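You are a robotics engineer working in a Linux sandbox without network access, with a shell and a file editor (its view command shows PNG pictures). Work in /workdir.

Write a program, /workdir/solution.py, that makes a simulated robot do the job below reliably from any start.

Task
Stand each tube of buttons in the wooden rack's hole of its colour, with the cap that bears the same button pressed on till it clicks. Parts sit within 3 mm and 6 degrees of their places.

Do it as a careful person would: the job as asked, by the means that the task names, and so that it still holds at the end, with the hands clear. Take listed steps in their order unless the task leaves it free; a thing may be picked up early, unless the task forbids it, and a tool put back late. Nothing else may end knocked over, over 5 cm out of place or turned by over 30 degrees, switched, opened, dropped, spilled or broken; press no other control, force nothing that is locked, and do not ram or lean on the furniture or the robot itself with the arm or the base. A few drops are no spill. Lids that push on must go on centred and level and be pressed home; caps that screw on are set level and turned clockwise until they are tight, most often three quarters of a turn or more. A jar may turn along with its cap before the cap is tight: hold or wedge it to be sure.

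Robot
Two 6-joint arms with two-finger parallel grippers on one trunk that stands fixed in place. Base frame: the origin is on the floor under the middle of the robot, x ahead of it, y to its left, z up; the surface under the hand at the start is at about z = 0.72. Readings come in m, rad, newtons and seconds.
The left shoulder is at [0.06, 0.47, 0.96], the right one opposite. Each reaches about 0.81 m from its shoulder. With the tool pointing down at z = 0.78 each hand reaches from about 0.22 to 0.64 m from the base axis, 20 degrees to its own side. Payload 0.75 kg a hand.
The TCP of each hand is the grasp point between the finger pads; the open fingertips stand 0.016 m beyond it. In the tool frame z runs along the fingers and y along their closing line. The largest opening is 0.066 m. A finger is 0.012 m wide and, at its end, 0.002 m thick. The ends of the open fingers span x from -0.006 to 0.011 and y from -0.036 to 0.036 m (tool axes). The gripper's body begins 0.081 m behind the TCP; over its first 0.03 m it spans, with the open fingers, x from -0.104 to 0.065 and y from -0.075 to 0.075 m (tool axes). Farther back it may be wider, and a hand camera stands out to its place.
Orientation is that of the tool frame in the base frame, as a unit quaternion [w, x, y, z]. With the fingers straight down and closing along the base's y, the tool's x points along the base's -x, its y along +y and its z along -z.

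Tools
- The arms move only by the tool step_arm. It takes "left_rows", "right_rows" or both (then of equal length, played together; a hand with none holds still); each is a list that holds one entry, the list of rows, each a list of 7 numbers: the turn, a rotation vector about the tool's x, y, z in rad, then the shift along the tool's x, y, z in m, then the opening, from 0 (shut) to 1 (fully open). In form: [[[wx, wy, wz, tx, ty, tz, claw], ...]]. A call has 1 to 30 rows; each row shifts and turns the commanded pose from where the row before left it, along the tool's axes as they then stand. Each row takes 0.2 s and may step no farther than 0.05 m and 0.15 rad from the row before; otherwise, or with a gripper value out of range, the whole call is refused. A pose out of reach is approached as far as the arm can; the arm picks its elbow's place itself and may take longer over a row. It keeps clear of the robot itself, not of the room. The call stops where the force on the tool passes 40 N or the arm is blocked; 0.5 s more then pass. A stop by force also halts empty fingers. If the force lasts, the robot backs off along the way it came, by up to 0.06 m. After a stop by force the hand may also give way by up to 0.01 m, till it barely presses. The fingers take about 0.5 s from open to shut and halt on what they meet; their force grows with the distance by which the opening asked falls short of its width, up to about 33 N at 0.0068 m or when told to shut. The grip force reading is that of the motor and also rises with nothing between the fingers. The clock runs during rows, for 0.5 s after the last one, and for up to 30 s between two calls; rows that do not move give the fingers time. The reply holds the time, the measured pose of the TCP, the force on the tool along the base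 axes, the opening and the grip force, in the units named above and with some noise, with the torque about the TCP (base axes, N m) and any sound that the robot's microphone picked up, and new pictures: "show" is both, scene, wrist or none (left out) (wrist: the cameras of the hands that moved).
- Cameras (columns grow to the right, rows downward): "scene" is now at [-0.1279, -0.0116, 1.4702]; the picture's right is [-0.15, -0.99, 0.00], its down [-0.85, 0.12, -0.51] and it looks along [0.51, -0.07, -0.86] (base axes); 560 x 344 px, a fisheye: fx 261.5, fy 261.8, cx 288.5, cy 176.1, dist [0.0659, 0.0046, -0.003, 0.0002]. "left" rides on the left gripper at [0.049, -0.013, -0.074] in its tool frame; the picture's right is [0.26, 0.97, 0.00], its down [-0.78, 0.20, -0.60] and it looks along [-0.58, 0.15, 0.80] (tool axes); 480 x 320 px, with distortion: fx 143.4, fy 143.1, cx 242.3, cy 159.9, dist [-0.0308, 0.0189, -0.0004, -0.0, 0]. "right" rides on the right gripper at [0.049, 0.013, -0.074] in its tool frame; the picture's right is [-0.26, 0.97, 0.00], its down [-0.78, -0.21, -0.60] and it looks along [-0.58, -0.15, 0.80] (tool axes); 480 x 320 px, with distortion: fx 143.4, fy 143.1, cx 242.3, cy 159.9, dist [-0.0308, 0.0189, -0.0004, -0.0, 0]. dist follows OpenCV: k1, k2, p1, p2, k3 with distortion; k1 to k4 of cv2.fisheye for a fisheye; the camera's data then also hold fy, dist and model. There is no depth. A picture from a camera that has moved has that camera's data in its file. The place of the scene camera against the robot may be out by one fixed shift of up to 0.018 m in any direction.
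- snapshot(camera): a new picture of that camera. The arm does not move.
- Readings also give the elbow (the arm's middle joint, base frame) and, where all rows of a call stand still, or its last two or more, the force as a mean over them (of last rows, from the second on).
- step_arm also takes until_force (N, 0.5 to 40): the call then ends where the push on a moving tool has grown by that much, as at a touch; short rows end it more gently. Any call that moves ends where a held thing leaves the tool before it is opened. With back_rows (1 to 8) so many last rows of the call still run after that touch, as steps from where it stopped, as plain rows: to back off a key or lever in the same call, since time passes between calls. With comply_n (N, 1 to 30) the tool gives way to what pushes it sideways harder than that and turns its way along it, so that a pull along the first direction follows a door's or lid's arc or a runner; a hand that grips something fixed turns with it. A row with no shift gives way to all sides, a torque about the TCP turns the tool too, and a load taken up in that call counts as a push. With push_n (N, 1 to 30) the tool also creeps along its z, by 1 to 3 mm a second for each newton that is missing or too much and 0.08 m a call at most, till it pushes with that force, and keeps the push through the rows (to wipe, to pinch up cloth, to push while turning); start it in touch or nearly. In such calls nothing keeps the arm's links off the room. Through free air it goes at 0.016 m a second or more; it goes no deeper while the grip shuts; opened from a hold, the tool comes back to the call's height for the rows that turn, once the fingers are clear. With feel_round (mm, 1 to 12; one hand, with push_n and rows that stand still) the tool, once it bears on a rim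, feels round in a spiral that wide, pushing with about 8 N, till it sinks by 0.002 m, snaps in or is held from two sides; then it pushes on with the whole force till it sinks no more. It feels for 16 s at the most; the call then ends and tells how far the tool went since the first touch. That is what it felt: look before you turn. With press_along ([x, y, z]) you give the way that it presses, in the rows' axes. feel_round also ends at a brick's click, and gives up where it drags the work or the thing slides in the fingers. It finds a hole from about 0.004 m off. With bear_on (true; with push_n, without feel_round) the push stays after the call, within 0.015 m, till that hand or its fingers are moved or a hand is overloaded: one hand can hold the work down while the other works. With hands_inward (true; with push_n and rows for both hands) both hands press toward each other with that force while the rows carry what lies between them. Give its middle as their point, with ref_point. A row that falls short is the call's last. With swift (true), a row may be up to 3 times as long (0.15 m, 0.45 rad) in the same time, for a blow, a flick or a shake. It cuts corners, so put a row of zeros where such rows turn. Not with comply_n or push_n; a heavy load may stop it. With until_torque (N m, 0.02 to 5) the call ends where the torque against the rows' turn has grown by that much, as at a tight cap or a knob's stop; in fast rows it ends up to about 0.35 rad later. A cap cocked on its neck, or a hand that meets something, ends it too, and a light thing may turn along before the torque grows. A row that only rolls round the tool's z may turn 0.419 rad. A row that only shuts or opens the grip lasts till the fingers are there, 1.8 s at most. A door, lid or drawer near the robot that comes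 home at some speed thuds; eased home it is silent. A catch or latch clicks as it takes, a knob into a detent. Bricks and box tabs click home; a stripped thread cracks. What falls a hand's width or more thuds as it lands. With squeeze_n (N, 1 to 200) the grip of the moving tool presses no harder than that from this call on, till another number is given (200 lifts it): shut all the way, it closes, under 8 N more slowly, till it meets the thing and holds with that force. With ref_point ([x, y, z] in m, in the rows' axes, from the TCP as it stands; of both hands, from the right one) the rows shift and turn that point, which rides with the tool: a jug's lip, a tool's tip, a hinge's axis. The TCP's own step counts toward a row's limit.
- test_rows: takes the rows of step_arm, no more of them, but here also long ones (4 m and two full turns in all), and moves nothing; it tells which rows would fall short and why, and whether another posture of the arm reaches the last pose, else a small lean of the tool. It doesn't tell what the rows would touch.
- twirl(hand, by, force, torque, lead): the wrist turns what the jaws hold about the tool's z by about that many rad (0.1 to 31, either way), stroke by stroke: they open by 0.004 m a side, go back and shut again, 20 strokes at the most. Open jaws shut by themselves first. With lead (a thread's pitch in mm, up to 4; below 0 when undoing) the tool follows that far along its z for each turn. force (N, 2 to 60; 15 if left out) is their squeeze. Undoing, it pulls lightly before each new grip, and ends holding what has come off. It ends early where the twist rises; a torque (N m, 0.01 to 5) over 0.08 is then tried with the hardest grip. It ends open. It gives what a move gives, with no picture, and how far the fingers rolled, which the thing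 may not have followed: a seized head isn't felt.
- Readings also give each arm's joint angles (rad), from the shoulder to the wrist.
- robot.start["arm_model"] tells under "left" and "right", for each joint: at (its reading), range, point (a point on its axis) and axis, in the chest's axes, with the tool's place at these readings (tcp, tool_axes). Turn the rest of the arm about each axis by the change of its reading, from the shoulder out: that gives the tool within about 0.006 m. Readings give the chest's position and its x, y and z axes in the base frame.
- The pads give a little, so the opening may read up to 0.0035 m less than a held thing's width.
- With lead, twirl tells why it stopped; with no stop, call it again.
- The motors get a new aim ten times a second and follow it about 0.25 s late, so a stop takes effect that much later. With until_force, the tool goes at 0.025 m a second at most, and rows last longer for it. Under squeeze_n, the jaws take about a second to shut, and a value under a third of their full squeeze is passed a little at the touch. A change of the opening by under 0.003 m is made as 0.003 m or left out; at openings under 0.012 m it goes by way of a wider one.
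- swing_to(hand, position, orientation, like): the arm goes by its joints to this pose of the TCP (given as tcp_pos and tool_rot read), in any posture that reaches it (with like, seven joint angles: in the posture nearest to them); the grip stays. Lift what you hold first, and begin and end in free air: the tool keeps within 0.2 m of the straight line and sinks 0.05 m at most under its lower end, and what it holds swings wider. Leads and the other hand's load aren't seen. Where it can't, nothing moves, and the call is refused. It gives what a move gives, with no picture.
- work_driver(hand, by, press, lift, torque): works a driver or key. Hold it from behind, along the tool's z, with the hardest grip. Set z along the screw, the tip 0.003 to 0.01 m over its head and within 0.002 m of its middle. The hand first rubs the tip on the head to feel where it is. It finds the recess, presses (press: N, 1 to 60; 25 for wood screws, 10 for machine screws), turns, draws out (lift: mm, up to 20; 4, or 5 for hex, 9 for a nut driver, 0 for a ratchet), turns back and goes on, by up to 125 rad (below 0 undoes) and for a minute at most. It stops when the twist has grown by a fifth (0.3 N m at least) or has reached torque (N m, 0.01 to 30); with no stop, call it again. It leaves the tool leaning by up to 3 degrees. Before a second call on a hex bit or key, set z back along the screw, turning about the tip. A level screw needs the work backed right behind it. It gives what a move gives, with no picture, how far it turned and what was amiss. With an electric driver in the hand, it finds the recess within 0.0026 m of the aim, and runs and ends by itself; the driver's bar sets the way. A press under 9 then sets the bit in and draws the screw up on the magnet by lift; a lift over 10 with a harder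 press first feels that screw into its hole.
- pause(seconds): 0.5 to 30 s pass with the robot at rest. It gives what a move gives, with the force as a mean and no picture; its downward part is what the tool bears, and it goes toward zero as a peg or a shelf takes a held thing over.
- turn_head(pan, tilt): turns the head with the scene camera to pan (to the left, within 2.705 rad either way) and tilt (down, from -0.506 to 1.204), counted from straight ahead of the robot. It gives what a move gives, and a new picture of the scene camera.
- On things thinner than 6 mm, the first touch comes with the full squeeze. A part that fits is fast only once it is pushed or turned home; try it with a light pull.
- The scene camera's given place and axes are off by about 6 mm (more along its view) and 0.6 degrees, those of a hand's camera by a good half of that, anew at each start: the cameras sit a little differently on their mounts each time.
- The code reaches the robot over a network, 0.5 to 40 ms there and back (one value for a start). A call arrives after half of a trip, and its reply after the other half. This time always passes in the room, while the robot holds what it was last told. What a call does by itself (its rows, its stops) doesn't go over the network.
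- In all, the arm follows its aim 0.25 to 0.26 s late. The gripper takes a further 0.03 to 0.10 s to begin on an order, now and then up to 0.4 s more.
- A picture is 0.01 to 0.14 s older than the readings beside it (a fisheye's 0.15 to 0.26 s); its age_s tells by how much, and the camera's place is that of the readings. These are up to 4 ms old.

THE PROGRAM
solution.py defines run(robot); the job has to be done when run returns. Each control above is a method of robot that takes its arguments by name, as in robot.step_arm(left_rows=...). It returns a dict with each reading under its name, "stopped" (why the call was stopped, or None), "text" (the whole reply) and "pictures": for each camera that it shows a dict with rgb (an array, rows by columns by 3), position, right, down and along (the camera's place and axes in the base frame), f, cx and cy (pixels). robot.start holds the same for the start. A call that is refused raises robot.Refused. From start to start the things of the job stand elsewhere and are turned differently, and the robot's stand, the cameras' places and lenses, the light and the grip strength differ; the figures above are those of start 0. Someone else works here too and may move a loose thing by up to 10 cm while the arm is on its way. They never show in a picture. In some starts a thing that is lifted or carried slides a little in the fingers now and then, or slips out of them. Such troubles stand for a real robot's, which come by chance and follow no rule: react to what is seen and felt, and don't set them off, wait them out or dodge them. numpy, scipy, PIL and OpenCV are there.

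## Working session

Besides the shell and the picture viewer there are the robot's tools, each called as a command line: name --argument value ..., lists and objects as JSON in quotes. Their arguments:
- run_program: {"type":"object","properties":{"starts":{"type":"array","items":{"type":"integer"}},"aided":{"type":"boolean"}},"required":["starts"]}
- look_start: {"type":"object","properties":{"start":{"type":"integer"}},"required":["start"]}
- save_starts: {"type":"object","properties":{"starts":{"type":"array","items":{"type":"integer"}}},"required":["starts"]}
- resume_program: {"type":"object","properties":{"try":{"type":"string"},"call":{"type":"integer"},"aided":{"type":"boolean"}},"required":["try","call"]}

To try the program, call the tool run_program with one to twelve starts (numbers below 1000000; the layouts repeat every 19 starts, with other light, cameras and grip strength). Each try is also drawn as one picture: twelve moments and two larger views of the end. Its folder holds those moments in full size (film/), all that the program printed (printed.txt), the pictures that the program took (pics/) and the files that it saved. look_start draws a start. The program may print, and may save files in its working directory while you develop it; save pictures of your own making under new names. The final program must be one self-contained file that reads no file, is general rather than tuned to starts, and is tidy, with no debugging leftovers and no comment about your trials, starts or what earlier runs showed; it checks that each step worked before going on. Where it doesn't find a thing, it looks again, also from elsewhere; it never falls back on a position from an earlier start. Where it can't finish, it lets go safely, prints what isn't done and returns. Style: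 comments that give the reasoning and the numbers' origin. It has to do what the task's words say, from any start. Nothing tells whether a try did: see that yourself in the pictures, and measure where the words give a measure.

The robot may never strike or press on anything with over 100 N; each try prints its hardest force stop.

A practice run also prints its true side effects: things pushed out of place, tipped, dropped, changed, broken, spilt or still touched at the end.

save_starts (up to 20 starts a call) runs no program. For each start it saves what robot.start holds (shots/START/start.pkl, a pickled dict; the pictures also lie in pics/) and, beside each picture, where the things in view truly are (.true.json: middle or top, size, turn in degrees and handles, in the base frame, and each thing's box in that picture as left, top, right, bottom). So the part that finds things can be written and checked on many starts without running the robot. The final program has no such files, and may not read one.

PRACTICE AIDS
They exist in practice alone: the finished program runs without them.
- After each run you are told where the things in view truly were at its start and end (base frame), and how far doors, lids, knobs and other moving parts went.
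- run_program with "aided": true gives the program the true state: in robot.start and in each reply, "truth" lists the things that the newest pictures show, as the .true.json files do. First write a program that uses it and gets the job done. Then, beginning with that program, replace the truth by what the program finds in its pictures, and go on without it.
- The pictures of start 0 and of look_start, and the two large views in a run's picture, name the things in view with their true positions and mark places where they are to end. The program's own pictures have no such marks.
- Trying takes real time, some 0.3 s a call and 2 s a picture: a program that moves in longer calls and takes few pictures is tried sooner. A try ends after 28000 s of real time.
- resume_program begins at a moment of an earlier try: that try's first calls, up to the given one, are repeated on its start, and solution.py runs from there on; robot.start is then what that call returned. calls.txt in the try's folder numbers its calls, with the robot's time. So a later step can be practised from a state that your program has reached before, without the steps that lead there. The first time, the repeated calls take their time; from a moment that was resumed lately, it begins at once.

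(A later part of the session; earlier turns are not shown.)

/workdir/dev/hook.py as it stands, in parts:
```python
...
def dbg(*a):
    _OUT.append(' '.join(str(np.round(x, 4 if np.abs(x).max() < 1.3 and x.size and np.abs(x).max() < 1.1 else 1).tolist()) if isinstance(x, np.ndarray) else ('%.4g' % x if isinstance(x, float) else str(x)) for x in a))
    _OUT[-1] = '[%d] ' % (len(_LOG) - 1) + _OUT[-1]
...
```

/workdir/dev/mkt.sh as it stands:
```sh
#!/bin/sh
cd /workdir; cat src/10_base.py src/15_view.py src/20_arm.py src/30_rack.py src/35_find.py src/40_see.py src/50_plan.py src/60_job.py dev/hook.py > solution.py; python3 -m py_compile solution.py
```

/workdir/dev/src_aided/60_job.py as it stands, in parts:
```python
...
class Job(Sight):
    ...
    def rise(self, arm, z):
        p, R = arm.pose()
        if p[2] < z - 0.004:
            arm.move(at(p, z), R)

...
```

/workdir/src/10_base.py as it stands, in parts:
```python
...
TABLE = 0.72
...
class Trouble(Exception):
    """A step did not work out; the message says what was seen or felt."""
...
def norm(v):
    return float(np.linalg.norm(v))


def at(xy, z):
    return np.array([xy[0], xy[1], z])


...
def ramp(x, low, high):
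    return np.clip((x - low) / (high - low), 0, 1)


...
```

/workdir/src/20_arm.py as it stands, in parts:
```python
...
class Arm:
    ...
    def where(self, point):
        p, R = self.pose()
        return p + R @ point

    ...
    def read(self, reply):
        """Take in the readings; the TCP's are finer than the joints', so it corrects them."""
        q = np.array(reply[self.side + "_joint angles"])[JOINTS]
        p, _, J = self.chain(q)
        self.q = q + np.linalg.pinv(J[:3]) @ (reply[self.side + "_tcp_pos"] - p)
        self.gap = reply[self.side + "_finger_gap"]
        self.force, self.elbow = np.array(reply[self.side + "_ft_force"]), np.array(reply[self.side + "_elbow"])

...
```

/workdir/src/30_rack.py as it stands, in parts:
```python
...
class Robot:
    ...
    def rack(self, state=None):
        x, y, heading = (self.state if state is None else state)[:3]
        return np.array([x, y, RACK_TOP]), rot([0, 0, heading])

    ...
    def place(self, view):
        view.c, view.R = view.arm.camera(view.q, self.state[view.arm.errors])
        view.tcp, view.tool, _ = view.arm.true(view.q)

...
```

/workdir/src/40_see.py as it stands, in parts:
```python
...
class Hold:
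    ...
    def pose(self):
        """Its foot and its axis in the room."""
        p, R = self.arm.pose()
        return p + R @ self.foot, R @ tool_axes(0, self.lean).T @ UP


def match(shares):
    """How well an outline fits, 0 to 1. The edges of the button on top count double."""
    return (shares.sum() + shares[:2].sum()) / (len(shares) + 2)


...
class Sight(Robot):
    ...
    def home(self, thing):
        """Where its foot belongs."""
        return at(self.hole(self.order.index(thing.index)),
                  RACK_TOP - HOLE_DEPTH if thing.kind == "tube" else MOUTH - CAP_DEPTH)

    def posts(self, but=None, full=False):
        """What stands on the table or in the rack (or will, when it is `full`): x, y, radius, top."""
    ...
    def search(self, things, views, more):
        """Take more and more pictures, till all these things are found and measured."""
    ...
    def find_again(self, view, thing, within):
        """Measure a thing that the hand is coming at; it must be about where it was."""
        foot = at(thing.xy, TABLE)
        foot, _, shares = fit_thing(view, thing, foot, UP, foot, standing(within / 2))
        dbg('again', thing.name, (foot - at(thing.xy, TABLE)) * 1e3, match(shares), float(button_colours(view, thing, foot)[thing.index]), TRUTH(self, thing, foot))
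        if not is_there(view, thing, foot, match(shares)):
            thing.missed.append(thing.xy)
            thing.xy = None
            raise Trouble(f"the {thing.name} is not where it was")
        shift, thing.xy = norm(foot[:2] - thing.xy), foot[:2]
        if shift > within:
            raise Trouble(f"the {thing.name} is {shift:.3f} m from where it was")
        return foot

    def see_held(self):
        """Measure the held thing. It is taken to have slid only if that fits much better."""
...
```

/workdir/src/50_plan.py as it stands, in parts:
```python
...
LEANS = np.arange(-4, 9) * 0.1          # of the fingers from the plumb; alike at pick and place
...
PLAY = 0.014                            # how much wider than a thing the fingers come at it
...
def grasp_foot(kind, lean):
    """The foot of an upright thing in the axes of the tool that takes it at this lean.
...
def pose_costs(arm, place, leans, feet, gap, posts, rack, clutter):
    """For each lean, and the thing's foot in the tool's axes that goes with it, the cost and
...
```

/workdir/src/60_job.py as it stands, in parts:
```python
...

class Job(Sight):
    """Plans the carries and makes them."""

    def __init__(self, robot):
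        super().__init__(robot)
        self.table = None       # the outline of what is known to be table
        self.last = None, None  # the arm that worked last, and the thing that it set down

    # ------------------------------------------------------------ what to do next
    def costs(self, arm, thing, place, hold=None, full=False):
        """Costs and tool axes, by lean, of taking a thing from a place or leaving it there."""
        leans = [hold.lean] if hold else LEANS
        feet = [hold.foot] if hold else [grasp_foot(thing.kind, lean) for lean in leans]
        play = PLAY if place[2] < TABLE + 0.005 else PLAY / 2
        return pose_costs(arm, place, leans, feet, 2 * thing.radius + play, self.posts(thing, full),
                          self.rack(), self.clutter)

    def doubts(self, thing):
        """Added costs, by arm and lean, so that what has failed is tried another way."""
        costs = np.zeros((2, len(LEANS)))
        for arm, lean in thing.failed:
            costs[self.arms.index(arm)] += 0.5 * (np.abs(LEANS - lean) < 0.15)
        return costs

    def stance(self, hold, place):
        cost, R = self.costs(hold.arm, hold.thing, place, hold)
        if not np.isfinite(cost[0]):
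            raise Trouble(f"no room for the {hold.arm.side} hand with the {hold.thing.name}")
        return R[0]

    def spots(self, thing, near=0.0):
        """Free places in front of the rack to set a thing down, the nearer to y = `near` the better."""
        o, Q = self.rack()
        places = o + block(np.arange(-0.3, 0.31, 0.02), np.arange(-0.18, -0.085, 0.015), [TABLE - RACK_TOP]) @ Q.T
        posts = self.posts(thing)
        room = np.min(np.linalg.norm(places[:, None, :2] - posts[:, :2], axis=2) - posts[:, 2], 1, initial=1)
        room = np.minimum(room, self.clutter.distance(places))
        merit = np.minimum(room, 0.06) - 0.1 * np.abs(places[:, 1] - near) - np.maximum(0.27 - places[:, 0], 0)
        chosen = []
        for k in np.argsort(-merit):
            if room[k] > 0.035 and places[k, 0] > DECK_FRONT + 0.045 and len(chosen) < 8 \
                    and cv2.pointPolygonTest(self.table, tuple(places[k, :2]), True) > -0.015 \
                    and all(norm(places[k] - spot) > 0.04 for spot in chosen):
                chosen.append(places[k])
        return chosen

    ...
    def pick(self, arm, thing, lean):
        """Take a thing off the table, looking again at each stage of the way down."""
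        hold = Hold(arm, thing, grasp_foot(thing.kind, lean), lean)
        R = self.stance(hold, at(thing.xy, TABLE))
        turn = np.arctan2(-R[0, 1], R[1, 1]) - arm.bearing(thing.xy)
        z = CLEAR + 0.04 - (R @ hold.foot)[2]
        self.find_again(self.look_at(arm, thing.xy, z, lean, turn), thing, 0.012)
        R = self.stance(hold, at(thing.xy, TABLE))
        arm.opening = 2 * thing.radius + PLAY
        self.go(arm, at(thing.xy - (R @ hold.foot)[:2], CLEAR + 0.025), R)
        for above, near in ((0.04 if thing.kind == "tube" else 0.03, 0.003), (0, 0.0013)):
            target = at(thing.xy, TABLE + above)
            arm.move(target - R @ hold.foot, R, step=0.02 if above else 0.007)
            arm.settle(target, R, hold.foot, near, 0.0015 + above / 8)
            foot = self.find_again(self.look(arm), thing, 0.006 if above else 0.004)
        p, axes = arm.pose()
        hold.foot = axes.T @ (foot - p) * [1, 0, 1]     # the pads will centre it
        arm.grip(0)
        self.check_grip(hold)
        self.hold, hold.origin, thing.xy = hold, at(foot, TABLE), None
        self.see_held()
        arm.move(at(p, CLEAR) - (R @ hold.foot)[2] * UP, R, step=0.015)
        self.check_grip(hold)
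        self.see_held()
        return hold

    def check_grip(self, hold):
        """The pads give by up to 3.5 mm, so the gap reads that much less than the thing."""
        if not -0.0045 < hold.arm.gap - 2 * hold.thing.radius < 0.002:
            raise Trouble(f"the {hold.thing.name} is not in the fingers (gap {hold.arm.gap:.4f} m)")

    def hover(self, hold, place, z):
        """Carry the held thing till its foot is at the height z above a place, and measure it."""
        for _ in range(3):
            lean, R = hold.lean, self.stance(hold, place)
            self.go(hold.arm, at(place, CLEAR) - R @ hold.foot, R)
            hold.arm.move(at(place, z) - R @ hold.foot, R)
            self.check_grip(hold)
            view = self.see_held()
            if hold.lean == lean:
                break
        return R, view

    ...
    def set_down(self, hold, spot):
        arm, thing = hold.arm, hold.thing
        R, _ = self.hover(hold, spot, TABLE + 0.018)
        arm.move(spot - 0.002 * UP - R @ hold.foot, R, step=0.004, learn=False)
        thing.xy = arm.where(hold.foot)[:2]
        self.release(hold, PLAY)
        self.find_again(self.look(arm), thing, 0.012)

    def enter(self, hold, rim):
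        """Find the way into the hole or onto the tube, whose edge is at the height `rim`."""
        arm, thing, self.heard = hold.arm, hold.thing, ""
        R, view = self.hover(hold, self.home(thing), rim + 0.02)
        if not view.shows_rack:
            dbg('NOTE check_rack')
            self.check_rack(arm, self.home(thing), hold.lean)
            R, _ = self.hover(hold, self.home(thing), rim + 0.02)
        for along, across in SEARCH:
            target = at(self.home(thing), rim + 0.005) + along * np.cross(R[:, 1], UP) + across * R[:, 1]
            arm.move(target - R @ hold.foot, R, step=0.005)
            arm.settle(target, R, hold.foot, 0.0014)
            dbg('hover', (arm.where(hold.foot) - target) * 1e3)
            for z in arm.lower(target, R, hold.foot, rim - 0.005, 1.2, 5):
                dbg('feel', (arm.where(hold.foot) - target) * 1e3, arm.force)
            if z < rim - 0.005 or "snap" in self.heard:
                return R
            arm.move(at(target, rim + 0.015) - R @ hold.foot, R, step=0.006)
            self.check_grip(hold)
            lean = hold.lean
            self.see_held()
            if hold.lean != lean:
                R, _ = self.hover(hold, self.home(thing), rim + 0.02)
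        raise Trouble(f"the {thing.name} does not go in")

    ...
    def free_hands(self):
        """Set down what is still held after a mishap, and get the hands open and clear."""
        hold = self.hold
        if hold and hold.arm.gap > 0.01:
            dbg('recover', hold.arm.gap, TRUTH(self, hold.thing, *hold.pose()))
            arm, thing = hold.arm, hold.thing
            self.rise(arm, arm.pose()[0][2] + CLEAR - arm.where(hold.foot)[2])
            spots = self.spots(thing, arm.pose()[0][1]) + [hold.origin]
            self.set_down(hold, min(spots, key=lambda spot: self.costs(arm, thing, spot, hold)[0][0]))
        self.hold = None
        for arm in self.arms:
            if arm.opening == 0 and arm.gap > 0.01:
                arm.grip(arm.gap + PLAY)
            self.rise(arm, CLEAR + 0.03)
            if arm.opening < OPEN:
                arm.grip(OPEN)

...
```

run_program --starts '[8,9,13,39,41,42,49,55]' --aided true

```text
start 8: the program ran to its end; ended at 724 s after 556 calls; force stops 0; side effects: none; picture: runs/016_start8/film.png
truly, at the start (base frame, m): tube rack middle [0.553, 0.063, 0.742], turned -91.0 degrees; black button tube middle [0.46, 0.008, 0.76], turned -115.0 degrees; blue button tube middle [0.455, 0.105, 0.76], turned 139.0 degrees; green button tube middle [0.47, 0.216, 0.76], turned -56.0 degrees; yellow button tube middle [0.41, 0.371, 0.76], turned 164.0 degrees; orange button tube middle [0.375, 0.265, 0.76], turned 166.0 degrees; red button tube middle [0.483, 0.301, 0.76], turned 92.0 degrees; pink button tube middle [0.384, 0.067, 0.76], turned -18.0 degrees; black button cap middle [0.42, -0.28, 0.728], turned -46.0 degrees; blue button cap middle [0.426, -0.344, 0.728], turned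 0.0 degrees; green button cap middle [0.558, -0.215, 0.728], turned 162.0 degrees; yellow button cap middle [0.463, -0.086, 0.728], turned 71.0 degrees; orange button cap middle [0.533, -0.321, 0.728], turned -23.0 degrees; red button cap middle [0.464, -0.163, 0.728], turned -28.0 degrees; pink button cap middle [0.49, -0.253, 0.728], turned 165.0 degrees; thread spool middle [0.62, -0.21, 0.741], turned -90.0 degrees
truly, at the end (base frame, m): tube rack middle [0.553, 0.062, 0.742], turned -91.0 degrees; black button tube middle [0.565, 0.218, 0.774], turned -107.0 degrees; blue button tube middle [0.564, 0.166, 0.774], turned 152.0 degrees; green button tube middle [0.563, 0.114, 0.774], turned -63.0 degrees; yellow button tube middle [0.562, 0.063, 0.774], turned -175.0 degrees; orange button tube middle [0.562, 0.01, 0.774], turned -113.0 degrees; red button tube middle [0.561, -0.042, 0.774], turned 142.0 degrees; pink button tube middle [0.56, -0.094, 0.774], turned -42.0 degrees; black button cap middle [0.565, 0.218, 0.812], turned -21.0 degrees; blue button cap middle [0.564, 0.166, 0.812], turned 60.0 degrees; green button cap middle [0.563, 0.114, 0.812], turned -171.0 degrees; yellow button cap middle [0.562, 0.063, 0.812], turned 55.0 degrees; orange button cap middle [0.562, 0.01, 0.812], turned 78.0 degrees; red button cap middle [0.561, -0.042, 0.812], turned 50.0 degrees; pink button cap middle [0.56, -0.094, 0.812], turned -125.0 degrees; thread spool middle [0.635, -0.27, 0.741], turned -90.0 degrees
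truly, parts that move: scale tare button slides from 0 (shut) to 2 (open) mm: -0 at the start, -0 to -0 on the way, -0 at the end
no room for the left hand with the orange tube
all seven tubes stand capped in their holes

start 9: the program ran to its end; ended at 694 s after 586 calls; force stops 1, the hardest at 40 N; side effects: none; picture: runs/016_start9/film.png
truly, at the start (base frame, m): tube rack middle [0.445, 0.12, 0.742], turned -90.0 degrees; black button tube middle [0.357, 0.097, 0.76], turned 3.0 degrees; blue button tube middle [0.301, 0.455, 0.76], turned 23.0 degrees; green button tube middle [0.461, 0.359, 0.76], turned 110.0 degrees; yellow button tube middle [0.256, 0.251, 0.76], turned -116.0 degrees; orange button tube middle [0.528, 0.173, 0.76], turned -154.0 degrees; red button tube middle [0.364, 0.269, 0.76], turned 96.0 degrees; pink button tube middle [0.49, 0.551, 0.76], turned -138.0 degrees; black button cap middle [0.299, -0.17, 0.728], turned -101.0 degrees; blue button cap middle [0.345, -0.016, 0.728], turned 49.0 degrees; green button cap middle [0.461, -0.135, 0.728], turned -46.0 degrees; yellow button cap middle [0.304, 0.338, 0.728], turned -66.0 degrees; orange button cap middle [0.351, -0.255, 0.728], turned 31.0 degrees; red button cap middle [0.276, -0.256, 0.728], turned -39.0 degrees; pink button cap middle [0.318, 0.193, 0.728], turned 69.0 degrees; sorting tub lid middle [0.585, 0.325, 0.723], turned -6.0 degrees
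truly, at the end (base frame, m): tube rack middle [0.445, 0.12, 0.742], turned -90.0 degrees; black button tube middle [0.454, 0.276, 0.774], turned 26.0 degrees; blue button tube middle [0.455, 0.224, 0.774], turned -34.0 degrees; green button tube middle [0.455, 0.171, 0.774], turned 87.0 degrees; yellow button tube middle [0.455, 0.12, 0.774], turned -124.0 degrees; orange button tube middle [0.455, 0.069, 0.774], turned -167.0 degrees; red button tube middle [0.455, 0.017, 0.774], turned 110.0 degrees; pink button tube middle [0.455, -0.036, 0.774], turned -143.0 degrees; black button cap middle [0.454, 0.276, 0.812], turned -84.0 degrees; blue button cap middle [0.455, 0.224, 0.812], turned 47.0 degrees; green button cap middle [0.455, 0.171, 0.812], turned -60.0 degrees; yellow button cap middle [0.455, 0.12, 0.812], turned -140.0 degrees; orange button cap middle [0.455, 0.069, 0.812], turned 138.0 degrees; red button cap middle [0.455, 0.017, 0.812], turned -78.0 degrees; pink button cap middle [0.455, -0.036, 0.812], turned 107.0 degrees; sorting tub middle [0.585, 0.47, 0.74], turned -6.0 degrees
truly, parts that move: scale tare button slides from 0 (shut) to 2 (open) mm: -0 at the start, -0 to -0 on the way, -0 at the end
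pink cap: stopped in row 1 (left hand): the force on the tool passed its limit at 40 N (the readings are from after the stop); the commanded pose is now the measured one
all seven tubes stand capped in their holes

start 13: the program ran to its end; ended at 680 s after 543 calls; force stops 0; side effects: none; picture: runs/016_start13/film.png
truly, at the start (base frame, m): tube rack middle [0.515, -0.001, 0.742], turned -89.0 degrees; black button tube middle [0.337, 0.104, 0.76], turned 85.0 degrees; blue button tube middle [0.468, 0.314, 0.76], turned -156.0 degrees; green button tube middle [0.407, -0.008, 0.76], turned -146.0 degrees; yellow button tube middle [0.347, -0.035, 0.76], turned -7.0 degrees; orange button tube middle [0.413, 0.159, 0.76], turned 153.0 degrees; red button tube middle [0.383, 0.233, 0.76], turned -39.0 degrees; pink button tube middle [0.4, 0.084, 0.76], turned 18.0 degrees; black button cap middle [0.408, -0.076, 0.728], turned -51.0 degrees; blue button cap middle [0.325, -0.132, 0.728], turned -134.0 degrees; green button cap middle [0.503, -0.26, 0.728], turned 15.0 degrees; yellow button cap middle [0.384, -0.325, 0.728], turned 114.0 degrees; orange button cap middle [0.398, -0.416, 0.728], turned -40.0 degrees; red button cap middle [0.426, -0.205, 0.728], turned 92.0 degrees; pink button cap middle [0.407, -0.26, 0.728], turned 4.0 degrees; thread spool middle [0.57, -0.26, 0.741], turned -90.0 degrees
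truly, at the end (base frame, m): tube rack middle [0.515, -0.001, 0.742], turned -89.0 degrees; black button tube middle [0.521, 0.155, 0.774], turned 105.0 degrees; blue button tube middle [0.524, 0.103, 0.774], turned 97.0 degrees; green button tube middle [0.524, 0.05, 0.774], turned -103.0 degrees; yellow button tube middle [0.526, -0.002, 0.774], turned -48.0 degrees; orange button tube middle [0.527, -0.053, 0.774], turned 117.0 degrees; red button tube middle [0.527, -0.105, 0.774], turned -36.0 degrees; pink button tube middle [0.528, -0.157, 0.774], turned 38.0 degrees; black button cap middle [0.521, 0.155, 0.812], turned -58.0 degrees; blue button cap middle [0.524, 0.103, 0.812], turned -150.0 degrees; green button cap middle [0.524, 0.05, 0.812], turned -2.0 degrees; yellow button cap middle [0.526, -0.002, 0.812], turned 89.0 degrees; orange button cap middle [0.527, -0.053, 0.812], turned -67.0 degrees; red button cap middle [0.527, -0.105, 0.812], turned -176.0 degrees; pink button cap middle [0.528, -0.157, 0.812], turned -39.0 degrees; thread spool middle [0.585, -0.32, 0.741], turned -90.0 degrees
truly, parts that move: scale tare button slides from 0 (shut) to 2 (open) mm: -0 at the start, -0 to -0 on the way, -0 at the end
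the yellow tube is 0.008 m from where it was
all seven tubes stand capped in their holes

start 39: the program ran to its end; ended at 727 s after 574 calls; force stops 0; side effects: none; picture: runs/016_start39/film.png
truly, at the start (base frame, m): tube rack middle [0.511, -0.019, 0.742], turned -88.0 degrees; black button tube middle [0.345, 0.034, 0.76], turned 9.0 degrees; blue button tube middle [0.477, 0.234, 0.76], turned 106.0 degrees; green button tube middle [0.417, 0.15, 0.76], turned -16.0 degrees; yellow button tube middle [0.523, 0.374, 0.76], turned -15.0 degrees; orange button tube middle [0.398, 0.216, 0.76], turned -44.0 degrees; red button tube middle [0.399, 0.038, 0.76], turned 38.0 degrees; pink button tube middle [0.413, 0.323, 0.76], turned 46.0 degrees; black button cap middle [0.403, -0.375, 0.728], turned 97.0 degrees; blue button cap middle [0.482, -0.414, 0.728], turned -3.0 degrees; green button cap middle [0.493, -0.284, 0.728], turned -2.0 degrees; yellow button cap middle [0.376, -0.08, 0.728], turned 115.0 degrees; orange button cap middle [0.339, -0.287, 0.728], turned -114.0 degrees; red button cap middle [0.542, -0.407, 0.728], turned 100.0 degrees; pink button cap middle [0.375, -0.175, 0.728], turned -46.0 degrees; thread spool middle [0.57, -0.26, 0.741], turned -90.0 degrees
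truly, at the end (base frame, m): tube rack middle [0.511, -0.019, 0.742], turned -88.0 degrees; black button tube middle [0.516, 0.137, 0.774], turned 15.0 degrees; blue button tube middle [0.518, 0.085, 0.774], turned 81.0 degrees; green button tube middle [0.52, 0.033, 0.774], turned 29.0 degrees; yellow button tube middle [0.522, -0.019, 0.774], turned -30.0 degrees; orange button tube middle [0.522, -0.071, 0.774], turned -102.0 degrees; red button tube middle [0.524, -0.123, 0.774], turned 19.0 degrees; pink button tube middle [0.526, -0.174, 0.774], turned 32.0 degrees; black button cap middle [0.516, 0.137, 0.812], turned 150.0 degrees; blue button cap middle [0.518, 0.085, 0.812], turned 54.0 degrees; green button cap middle [0.52, 0.033, 0.812], turned -7.0 degrees; yellow button cap middle [0.522, -0.019, 0.812], turned 168.0 degrees; orange button cap middle [0.522, -0.071, 0.812], turned -1.0 degrees; red button cap middle [0.524, -0.123, 0.812], turned 114.0 degrees; pink button cap middle [0.526, -0.174, 0.812], turned -27.0 degrees; thread spool middle [0.585, -0.32, 0.741], turned -90.0 degrees
truly, parts that move: scale tare button slides from 0 (shut) to 2 (open) mm: -0 at the start, -0 to -0 on the way, -0 at the end
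all seven tubes stand capped in their holes

start 41: the program ran to its end; ended at 822 s after 635 calls; force stops 0; side effects: none; picture: runs/016_start41/film.png
truly, at the start (base frame, m): tube rack middle [0.56, -0.078, 0.742], turned -94.0 degrees; black button tube middle [0.463, 0.099, 0.76], turned -22.0 degrees; blue button tube middle [0.41, 0.064, 0.76], turned -99.0 degrees; green button tube middle [0.445, 0.006, 0.76], turned 167.0 degrees; yellow button tube middle [0.471, 0.308, 0.76], turned 16.0 degrees; orange button tube middle [0.588, 0.161, 0.76], turned -64.0 degrees; red button tube middle [0.407, 0.167, 0.76], turned -32.0 degrees; pink button tube middle [0.464, 0.227, 0.76], turned -116.0 degrees; black button cap middle [0.43, -0.397, 0.728], turned 9.0 degrees; blue button cap middle [0.378, -0.039, 0.728], turned -147.0 degrees; green button cap middle [0.539, -0.391, 0.728], turned -140.0 degrees; yellow button cap middle [0.401, -0.192, 0.728], turned 2.0 degrees; orange button cap middle [0.462, -0.329, 0.728], turned -179.0 degrees; red button cap middle [0.493, -0.467, 0.728], turned 124.0 degrees; pink button cap middle [0.431, -0.253, 0.728], turned -170.0 degrees; thread spool middle [0.62, -0.31, 0.741], turned -90.0 degrees
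truly, at the end (base frame, m): tube rack middle [0.56, -0.078, 0.742], turned -94.0 degrees; black button tube middle [0.581, 0.077, 0.774], turned 43.0 degrees; blue button tube middle [0.577, 0.025, 0.774], turned -105.0 degrees; green button tube middle [0.573, -0.026, 0.774], turned 125.0 degrees; yellow button tube middle [0.57, -0.078, 0.774], turned -118.0 degrees; orange button tube middle [0.565, -0.13, 0.774], turned -144.0 degrees; red button tube middle [0.561, -0.182, 0.774], turned -61.0 degrees; pink button tube middle [0.557, -0.234, 0.774], turned 156.0 degrees; black button cap middle [0.581, 0.077, 0.812], turned 69.0 degrees; blue button cap middle [0.577, 0.025, 0.812], turned -99.0 degrees; green button cap middle [0.573, -0.026, 0.812], turned -124.0 degrees; yellow button cap middle [0.57, -0.078, 0.812], turned -31.0 degrees; orange button cap middle [0.565, -0.13, 0.812], turned 165.0 degrees; red button cap middle [0.561, -0.182, 0.812], turned -116.0 degrees; pink button cap middle [0.557, -0.234, 0.812], turned -156.0 degrees; thread spool middle [0.635, -0.37, 0.741], turned -90.0 degrees
truly, parts that move: scale tare button slides from 0 (shut) to 2 (open) mm: -0 at the start, -0 to -0 on the way, -0 at the end
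all seven tubes stand capped in their holes

start 42: the program ran to its end; ended at 794 s after 630 calls; force stops 0; side effects: none; picture: runs/016_start42/film.png
truly, at the start (base frame, m): tube rack middle [0.506, -0.015, 0.742], turned -93.0 degrees; black button tube middle [0.55, 0.279, 0.76], turned 31.0 degrees; blue button tube middle [0.48, 0.327, 0.76], turned 173.0 degrees; green button tube middle [0.32, 0.013, 0.76], turned 63.0 degrees; yellow button tube middle [0.334, 0.295, 0.76], turned 10.0 degrees; orange button tube middle [0.394, -0.084, 0.76], turned -139.0 degrees; red button tube middle [0.482, 0.264, 0.76], turned 136.0 degrees; pink button tube middle [0.467, 0.397, 0.76], turned -171.0 degrees; black button cap middle [0.427, -0.347, 0.728], turned -36.0 degrees; blue button cap middle [0.466, -0.416, 0.728], turned -50.0 degrees; green button cap middle [0.345, -0.404, 0.728], turned -51.0 degrees; yellow button cap middle [0.352, 0.116, 0.728], turned -52.0 degrees; orange button cap middle [0.432, -0.265, 0.728], turned 50.0 degrees; red button cap middle [0.37, -0.179, 0.728], turned -38.0 degrees; pink button cap middle [0.329, -0.258, 0.728], turned -137.0 degrees; thread spool middle [0.57, -0.26, 0.741], turned -90.0 degrees
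truly, at the end (base frame, m): tube rack middle [0.506, -0.015, 0.742], turned -93.0 degrees; black button tube middle [0.525, 0.139, 0.774], turned 18.0 degrees; blue button tube middle [0.522, 0.088, 0.774], turned 152.0 degrees; green button tube middle [0.52, 0.035, 0.774], turned 50.0 degrees; yellow button tube middle [0.516, -0.017, 0.774], turned -23.0 degrees; orange button tube middle [0.513, -0.069, 0.774], turned -118.0 degrees; red button tube middle [0.51, -0.119, 0.774], turned 102.0 degrees; pink button tube middle [0.506, -0.172, 0.774], turned 118.0 degrees; black button cap middle [0.525, 0.139, 0.812], turned 10.0 degrees; blue button cap middle [0.522, 0.088, 0.812], turned -28.0 degrees; green button cap middle [0.52, 0.035, 0.812], turned -61.0 degrees; yellow button cap middle [0.516, -0.017, 0.812], turned -41.0 degrees; orange button cap middle [0.513, -0.069, 0.812], turned 33.0 degrees; red button cap middle [0.51, -0.119, 0.812], turned -73.0 degrees; pink button cap middle [0.506, -0.172, 0.812], turned -111.0 degrees; thread spool middle [0.585, -0.32, 0.741], turned -90.0 degrees
truly, parts that move: scale tare button slides from 0 (shut) to 2 (open) mm: -0 at the start, -0 to -0 on the way, -0 at the end
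all seven tubes stand capped in their holes

start 49: the program ran to its end; ended at 678 s after 559 calls; force stops 0; side effects: none; picture: runs/016_start49/film.png
truly, at the start (base frame, m): tube rack middle [0.391, 0.121, 0.742], turned -89.0 degrees; black button tube middle [0.243, 0.288, 0.76], turned 67.0 degrees; blue button tube middle [0.362, 0.483, 0.76], turned 31.0 degrees; green button tube middle [0.3, 0.297, 0.76], turned -130.0 degrees; yellow button tube middle [0.393, 0.544, 0.76], turned 122.0 degrees; orange button tube middle [0.306, 0.355, 0.76], turned 177.0 degrees; red button tube middle [0.308, 0.126, 0.76], turned 131.0 degrees; pink button tube middle [0.247, 0.356, 0.76], turned -88.0 degrees; black button cap middle [0.244, 0.086, 0.728], turned -68.0 degrees; blue button cap middle [0.27, 0.203, 0.728], turned 37.0 degrees; green button cap middle [0.47, -0.008, 0.728], turned -96.0 degrees; yellow button cap middle [0.304, -0.088, 0.728], turned -42.0 degrees; orange button cap middle [0.236, -0.168, 0.728], turned 38.0 degrees; red button cap middle [0.28, -0.011, 0.728], turned 103.0 degrees; pink button cap middle [0.292, -0.236, 0.728], turned 20.0 degrees; sorting tub lid middle [0.535, 0.325, 0.723], turned -6.0 degrees
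truly, at the end (base frame, m): tube rack middle [0.391, 0.121, 0.742], turned -89.0 degrees; black button tube middle [0.397, 0.277, 0.774], turned 36.0 degrees; blue button tube middle [0.398, 0.226, 0.774], turned -9.0 degrees; green button tube middle [0.401, 0.173, 0.774], turned -134.0 degrees; yellow button tube middle [0.401, 0.121, 0.774], turned 63.0 degrees; orange button tube middle [0.402, 0.069, 0.774], turned 130.0 degrees; red button tube middle [0.403, 0.018, 0.774], turned 146.0 degrees; pink button tube middle [0.404, -0.035, 0.774], turned -37.0 degrees; black button cap middle [0.397, 0.277, 0.812], turned -124.0 degrees; blue button cap middle [0.398, 0.226, 0.812], turned 52.0 degrees; green button cap middle [0.401, 0.173, 0.812], turned -62.0 degrees; yellow button cap middle [0.401, 0.121, 0.812], turned -51.0 degrees; orange button cap middle [0.402, 0.069, 0.812], turned -24.0 degrees; red button cap middle [0.403, 0.018, 0.812], turned 134.0 degrees; pink button cap middle [0.404, -0.035, 0.812], turned -49.0 degrees; sorting tub middle [0.535, 0.47, 0.74], turned -6.0 degrees
truly, parts that move: scale tare button slides from 0 (shut) to 2 (open) mm: -0 at the start, -0 to -0 on the way, -0 at the end
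all seven tubes stand capped in their holes

start 55: the program ran to its end; ended at 776 s after 601 calls; force stops 0; side effects: none; picture: runs/016_start55/film.png
truly, at the start (base frame, m): tube rack middle [0.534, 0.036, 0.742], turned -91.0 degrees; black button tube middle [0.451, 0.203, 0.76], turned 169.0 degrees; blue button tube middle [0.507, 0.438, 0.76], turned -10.0 degrees; green button tube middle [0.632, 0.1, 0.76], turned 168.0 degrees; yellow button tube middle [0.505, 0.361, 0.76], turned -90.0 degrees; orange button tube middle [0.423, 0.291, 0.76], turned -121.0 degrees; red button tube middle [0.412, 0.081, 0.76], turned 35.0 degrees; pink button tube middle [0.598, 0.363, 0.76], turned 92.0 degrees; black button cap middle [0.384, -0.159, 0.728], turned -90.0 degrees; blue button cap middle [0.424, -0.3, 0.728], turned -172.0 degrees; green button cap middle [0.447, -0.151, 0.728], turned 147.0 degrees; yellow button cap middle [0.378, 0.005, 0.728], turned 147.0 degrees; orange button cap middle [0.563, -0.257, 0.728], turned 111.0 degrees; red button cap middle [0.494, -0.345, 0.728], turned 126.0 degrees; pink button cap middle [0.442, -0.01, 0.728], turned -167.0 degrees; thread spool middle [0.62, -0.21, 0.741], turned -90.0 degrees
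truly, at the end (base frame, m): tube rack middle [0.534, 0.035, 0.742], turned -91.0 degrees; black button tube middle [0.547, 0.19, 0.774], turned 174.0 degrees; blue button tube middle [0.546, 0.138, 0.774], turned -131.0 degrees; green button tube middle [0.545, 0.087, 0.774], turned 100.0 degrees; yellow button tube middle [0.544, 0.035, 0.774], turned -13.0 degrees; orange button tube middle [0.544, -0.017, 0.774], turned -168.0 degrees; red button tube middle [0.542, -0.069, 0.774], turned -13.0 degrees; pink button tube middle [0.54, -0.121, 0.774], turned 47.0 degrees; black button cap middle [0.547, 0.19, 0.812], turned -86.0 degrees; blue button cap middle [0.546, 0.138, 0.812], turned 178.0 degrees; green button cap middle [0.545, 0.087, 0.812], turned 162.0 degrees; yellow button cap middle [0.544, 0.035, 0.812], turned -155.0 degrees; orange button cap middle [0.544, -0.017, 0.812], turned 117.0 degrees; red button cap middle [0.542, -0.069, 0.812], turned -120.0 degrees; pink button cap middle [0.54, -0.121, 0.812], turned -137.0 degrees; thread spool middle [0.635, -0.27, 0.741], turned -90.0 degrees
truly, parts that move: scale tare button slides from 0 (shut) to 2 (open) mm: -0 at the start, -0 to -0 on the way, -0 at the end
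all seven tubes stand capped in their holes
```

```bash
cd /workdir; python3 dev/s1.py 016; cp -r src dev/src_016
```

```text
runs/016_start13/dbg.txt rrrrllll | [149]yelT r0.6: a(0.35 0.97 e7.5) !!the yellow tube is 0.008 m from where it was | [156]yelT r0.6: a(0.34 0.97 e9.0) a(0.39 0.84 e5.8) a(0.42 0.09 e2.2) H[165]([1,1,-1] 0.00 3.1/3.4 [1,2,-3]/0) H[167]([0,0,0] 0.00 2.5/3.2 [2,2,-3]/1) H[170]([0,0,3] 0.00 4.8/4.9 [2,0,-1]/1) h.. | 
runs/016_start39/dbg.txt rrrrllll | [149]oraT l0.8: a(0.48 0.85 e5.0) h.. | [231]yelT l0.3>: a(0.87 0.98 e3.3) a(0.81 0.97 e3.4) | [424]greC r0.6: H[433]([0,0,0] 0.00 2.7/2.6 norack [-2,-2,1]/0) H[435]([0,0,0] 0.00 2.5/2.3 norack [-2,-2,2]/0) h........ppS16 | 
runs/016_start41/dbg.txt rrrrllll | [64]greT r0.7: H[76]([1,-1,-1] 0.00 3.5/3.5 [0,4,0]/1) h.. | [245]bluT l0.8: a(0.51 0.99 e6.4) H[262]([0,-1,-7] 0.12 4.8/4.8 [-2,1,-2]/1) h.....jjjj H[279]([0,0,-1] 0.00 1.8/2.4 [-2,0,-3]/4) | [306]yelT r0.8: a(0.71 0.99 e3.1) a(0.48 0.96 e3.6) H[321]([-3,1,-4] 0.09 3.6/4.0 [2,0,-2]/0) h..... | [339]pinC r0.1: h...ppppppp HOME([-1,1,2] [0.9,0.9,0.1,0.9,1.0] T[-2,1,1]/0) TOPr0.3 HOME([0,1,1] [1.0,0.9,0.8,1.0,0.9] T[-2,1,1]/0)ppppppS32 | [394]redC r0.3: a(0.91 0.97 e3.5) a(0.88 0.99 e3.5) a(0.88 0.99 e3.9) H[407]([0,0,0] 0.00 2.5/3.0 norack [-4,0,1]/1) H[410]([2,0,2] 0.00 2.5/2.5 [-1,1,1]/1) h.....ppppS21 | [488]bluC l0.7: h...... h.......pS11 | [532]blaC r0.1>: a(0.91 0.95 e3.2) | 
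runs/016_start42/dbg.txt rrrrllll loc:blaT 0.41F 10 | [218]pinT l0.2>: a(0.97 0.94 e3.8) a(0.94 0.91 e3.4) a(0.91 0.91 e3.5) H[232]([0,0,0] 0.00 5.7/5.7 norack [4,0,-1]/0) | [384]oraC r0.4: a(0.42 0.80 e3.2) h...pppppS23 | [418]yelC r0.5: a(0.38 0.96 e2.8) h....pppppS22 | [580]greC r0.7: a(0.72 0.93 e3.4) a(0.63 0.90 e3.1) h.......ppppS26
runs/016_start49/dbg.txt rrrrllll loc:blaT 0.75F 9 loc:yelT 0.40F 14 loc:pinT 0.49F 8 loc:yelT 0.58F 7 | [36]greC r0.3>: a(0.32 0.73 e0.9) | [229]pinT l0.4: H[241]([2,0,10] 0.00 4.3/4.2 [1,1,2]/0) h... | [363]bluC l-0.1: h....... h......ppppppS32 | [446]pinC r0.4: h......... h.......ppppS25 | [495]oraC r0.6: h....pppppp TOPr0.6pppppS30
runs/016_start55/dbg.txt rrrrllll | [370]oraC r0.6: a(0.57 0.96 e3.0) h.....ppppS17 | [425]blaC l0.4: h....... h.....ppppS23 | [495]greC l0.4: h....... h...pppS16 | [536]bluC r0.1>: a(0.90 0.99 e3.1) | 
runs/016_start8/dbg.txt rrrrllll | [205]oraT l0.8: a(0.36 0.82 e1.2) !!no room for the left hand with the orange tube [216] recover 0.0281 T[-0.9,-0.1,-0.8]/1 | [225]oraT l0.8: a(0.42 0.99 e1.2) a(0.38 0.85 e1.2) [239] NOTE check_rack h.... H[253]([-11,-1,15] -0.16 3.2/3.2 [-11,4,1]/0) | 
runs/016_start9/dbg.txt rrrrllll loc:bluT 0.49F 7 | [278]pinC l0.5: h........pppppp HOME([-1,2,3] [0.7,0.1,0.3,0.8,1.0] T[-1,2,4]/23) TOPl0.5 HOME([0,1,2] [1.0,0.1,0.1,0.7,1.0] T[-1,2,4]/23)pppppp TOPl0.7pppppppS29 | [390]blaC l0.6: h.........ppppppp TOPl0.2pppppppS26 | 
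```

```bash
cd /workdir; sed -n '/^\[278\] PLAN/,/TOP/p' runs/016_start9/dbg.txt | cut -c1-150 | tail -22; cat > dev/s2.py <<'EOF'
import sys,re,glob,json,numpy as np
rows=[]
for f in sorted(sum([glob.glob(f'runs/{p}*/dbg.txt') for p in sys.argv[1:]],[])):
    for l in open(f):
        w=l.split()
        if len(w)<2: continue
        if w[1]=='PLAN': lean=float(w[6]); st=0
        if w[1]=='again':
            m=re.search(r'T(\[.*?\])',l)
            if m and st<3:
                t=np.array(json.loads(m.group(1))); d=np.array(json.loads(re.findall(r'(\[[-\d][^\]\[]*,[^\]\[]*\])',l)[0]))
                if np.hypot(*t[:2])<30: rows.append((w[3]=='tube',st,lean,float(w[7]),np.hypot(*t[:2]),np.hypot(*(t+d)[:2])))
            st+=1
R=np.array(rows)
for k in (1,0):
  for st in range(3):
    s=''
    for lo,hi in ((0,.4),(.4,.55),(.55,.7),(.7,1.1)):
        r=R[(R[:,0]==k)&(R[:,1]==st)&(R[:,3]>=lo)&(R[:,3]<hi)]
        s+=' | n%3d %.1f max%.1f (before %.1f)'%(len(r),np.sqrt((r[:,4]**2).mean()),r[:,4].max(),np.sqrt((r[:,5]**2).mean())) if len(r) else ' | -'
    print('tube' if k else 'cap ',st,s)
for k in (1,0):
    print([(l,int(m.sum()),round(float(R[m,3].mean()),2),round(float(np.sqrt((R[m,4]**2).mean())),1)) for l in (-.1,0,.1,.2,.3,.4,.5,.6,.7,.8) if (m:=(R[:,0]==k)&(abs(R[:,2]-l)<.01)).any()])
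EOF
python3 dev/s2.py 013 014 016
```

```text
[283] again pink cap [0.0532, 0.0337, -0.0732] 0.905 0.9904 T[0.3,0.1,0.1]/0
[286] again pink cap [-0.2298, -0.1865, -0.5323] 0.8808 0.9873 T[0.5,0.3,0.5]/0
[288] held pink cap [-0.5684, 0.1446, -0.0965] 0 sup 3.852 3.929 False T[0.0,0.6,0.5]/0
[290] held pink cap [-0.1543, 0.0985, 0.1537] 0 sup 2.538 3.038 True T[0.3,0.8,0.9]/0
[293] held pink cap [0.089, 0.0385, 0.1382] 0 sup 2.989 3.548 True T[-0.0,0.6,0.7]/1
[296] hover [-0.0043, -0.0889, 0.5515]
[297] feel [-0.6, 2.1, -4.7] [-6.9, 6.9, 1.4]
[298] feel [0.0, 1.2, -5.5] [-12.0, 12.7, 6.8]
[299] feel [0.7, -0.3, -5.7] [1.0, -0.5, 9.1]
[300] feel [0.7, -0.3, -5.7] [3.8, -2.6, 11.3]
[301] feel [0.4, 0.5, -6.8] [6.4, -5.9, 11.6]
[302] feel [0.4, 0.6, -7.0] [-6.9, 8.5, 12.5]
[303] feel [-0.3, 1.2, -8.9] [1.4, -2.7, 14.6]
[304] feel [-0.9, 1.6, -12.6] [-9.1, 9.9, 13.8]
[305] press 0 [-0.3, 1.2, 2.4] [1.3, -0.2, 14.9] 
[306] press 0 [-0.1, 0.9, 2.8] [6.4, -6.4, 17.3] 
[307] press 0 [-0.3, 0.9, 2.7] [-2.5, 3.3, 20.1] 
[308] press 0 [-0.5, 1.0, 2.6] [-10.2, 11.4, 22.5] 
[309] press 0 [-0.7, 1.4, 2.4] [-14.0, 16.6, 24.9] 
[310] press 0 [-0.0, 1.4, 2.1] [4.6, -4.2, 32.5] 
[314] HOME pink cap [-0.6, 1.5, 3.0] [0.6667, 0.1429, 0.2857, 0.7857, 1.0] 0.9927 T[-0.8,2.0,4.0]/23
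[315] TOP left 0.5
tube 0  | n  5 5.5 max9.0 (before 1.5) | n  8 3.3 max6.4 (before 2.4) | n 21 1.2 max2.5 (before 1.6) | n120 1.5 max3.8 (before 2.9)
tube 1  | n  2 4.7 max5.8 (before 6.8) | n  2 1.2 max1.2 (before 0.8) | n 11 1.2 max2.4 (before 2.8) | n137 1.5 max3.6 (before 1.6)
tube 2  | n  4 1.3 max1.8 (before 2.0) | n 12 1.9 max3.6 (before 2.1) | n 20 1.7 max3.4 (before 1.4) | n114 1.5 max3.5 (before 1.5)
cap  0  | n  2 3.2 max3.8 (before 3.2) | n  2 2.0 max2.8 (before 2.2) | n  1 0.9 max0.9 (before 0.6) | n137 1.5 max3.8 (before 1.9)
cap  1  | - | - | n 16 1.7 max2.8 (before 1.7) | n123 1.4 max4.4 (before 1.5)
cap  2  | n  4 2.5 max3.5 (before 1.6) | n  5 1.7 max3.2 (before 1.1) | n 36 1.8 max3.1 (before 1.6) | n 94 1.5 max4.9 (before 1.4)
[(-0.1, 3, 0.89, 1.0), (0, 36, 0.87, 1.2), (0.1, 22, 0.89, 1.6), (0.2, 69, 0.9, 1.7), (0.3, 69, 0.9, 1.6), (0.4, 69, 0.86, 1.2), (0.5, 75, 0.83, 1.7), (0.6, 53, 0.66, 2.2), (0.7, 18, 0.7, 1.8), (0.8, 42, 0.54, 2.1)]
[(-0.1, 12, 0.84, 0.6), (0, 19, 0.86, 1.8), (0.1, 48, 0.84, 1.7), (0.2, 57, 0.81, 1.7), (0.3, 84, 0.8, 1.4), (0.4, 78, 0.79, 1.3), (0.5, 57, 0.82, 1.4), (0.6, 49, 0.72, 1.6), (0.7, 15, 0.65, 2.5), (0.8, 1, 0.0, 3.8)]
```

```bash
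cd /workdir; cat > dev/ed.py <<'EOF'
def sub(f,a,b):
    f='/workdir/src/'+f; s=open(f).read(); assert s.count(a)>=1,(f,a); open(f,'w').write(s.replace(a,b))
def between(f,a,b,new):
    f='/workdir/src/'+f; s=open(f).read(); i=s.index(a); j=s.index(b,i) if b else len(s); open(f,'w').write(s[:i]+new+s[j:])
EOF
python3 - <<'EOF'
exec(open('/workdir/dev/ed.py').read())
f='60_job.py'
between(f,'    def costs(','    def doubts(','''    def costs(self, arm, thing, place, hold=None, leans=LEANS, full=False):
        """Costs and tool axes, by lean, of taking a thing from a place or leaving it there."""
        feet = [hold.foot if hold else grasp_foot(thing.kind, lean) for lean in leans]
        play = PLAY if place[2] < TABLE + 0.005 else PLAY / 2
        return pose_costs(arm, place, leans, feet, 2 * thing.radius + play, self.posts(thing, full),
                          self.rack(), self.clutter)

''')
between(f,'    def stance(','    def spots(','''    def stance(self, hold, place, tilt=0.04):
        """Cost and tool axes of the best way to have the held thing at a place: upright, or
        if need be tilted by up to `tilt`. A tube's hole allows it about 0.08 rad."""
        tilts = np.array([0, -0.5, 0.5, -1, 1]) * tilt
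        cost, R = self.costs(hold.arm, hold.thing, place, hold, hold.lean + tilts)
        cost += 30 * np.abs(tilts)
        return cost.min(), R[cost.argmin()]

    def axes_for(self, hold, place, tilt=0.04):
        cost, R = self.stance(hold, place, tilt)
        if not np.isfinite(cost):
            raise Trouble(f"no room for the {hold.arm.side} hand with the {hold.thing.name}")
        return R

''')
sub(f,"R = self.stance(hold, at(thing.xy, TABLE))","R = self.axes_for(hold, at(thing.xy, TABLE))")
sub(f,"def hover(self, hold, place, z):","def hover(self, hold, place, z, tilt=0.04):")
sub(f,"lean, R = hold.lean, self.stance(hold, place)","lean, R = hold.lean, self.axes_for(hold, place, tilt)")
sub(f,"self.hover(hold, spot, TABLE + 0.018)","self.hover(hold, spot, TABLE + 0.018, RIGHTS_ITSELF[thing.kind])")
sub(f,"key=lambda spot: self.costs(arm, thing, spot, hold)[0][0]))","key=lambda spot: self.stance(hold, spot, RIGHTS_ITSELF[thing.kind])[0]))")
sub(f,'''

class Job(''','''# The tilt (rad) from which a thing that is let go on the table comes upright: a tube would
# fall from 0.36, where its middle is over its edge.
RIGHTS_ITSELF = {"tube": 0.2, "cap": 0.6}


class Job(''')
sub(f,"thing.xy, z, lean, turn)","thing.xy, z, min(lean, 0.45), turn)")
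between(f,'            if z < rim - 0.005 or "snap"','        raise Trouble(f"the {thing.name} does not go in")','''            if "snap" in self.heard:
                return R
            # A part that rests on the edge can turn in the fingers and so seem to sink.
            lean = hold.lean
            if z < rim - 0.005:
                self.see_held()
                if abs(hold.lean - lean) < 0.12 and arm.where(hold.foot)[2] < rim - 0.002:
                    return R
                dbg('NOTE turned')
            self.rise(arm, arm.pose()[0][2] + 0.022)
            self.check_grip(hold)
            self.see_held()
            if hold.lean != lean:
                R, _ = self.hover(hold, self.home(thing), rim + 0.02)
''')
f='40_see.py'
sub(f,'''        shift, thing.xy = norm(foot[:2] - thing.xy), foot[:2]
''','''        # A poor fit, as against the light, is less exact than what was known before.
        foot += (1 - ramp(match(shares), 0.3, 0.65)) * (at(thing.xy, TABLE) - foot)
        shift, thing.xy = norm(foot[:2] - thing.xy), foot[:2]
''')
EOF
sh dev/mkt.sh
```

```text
(no output)
```

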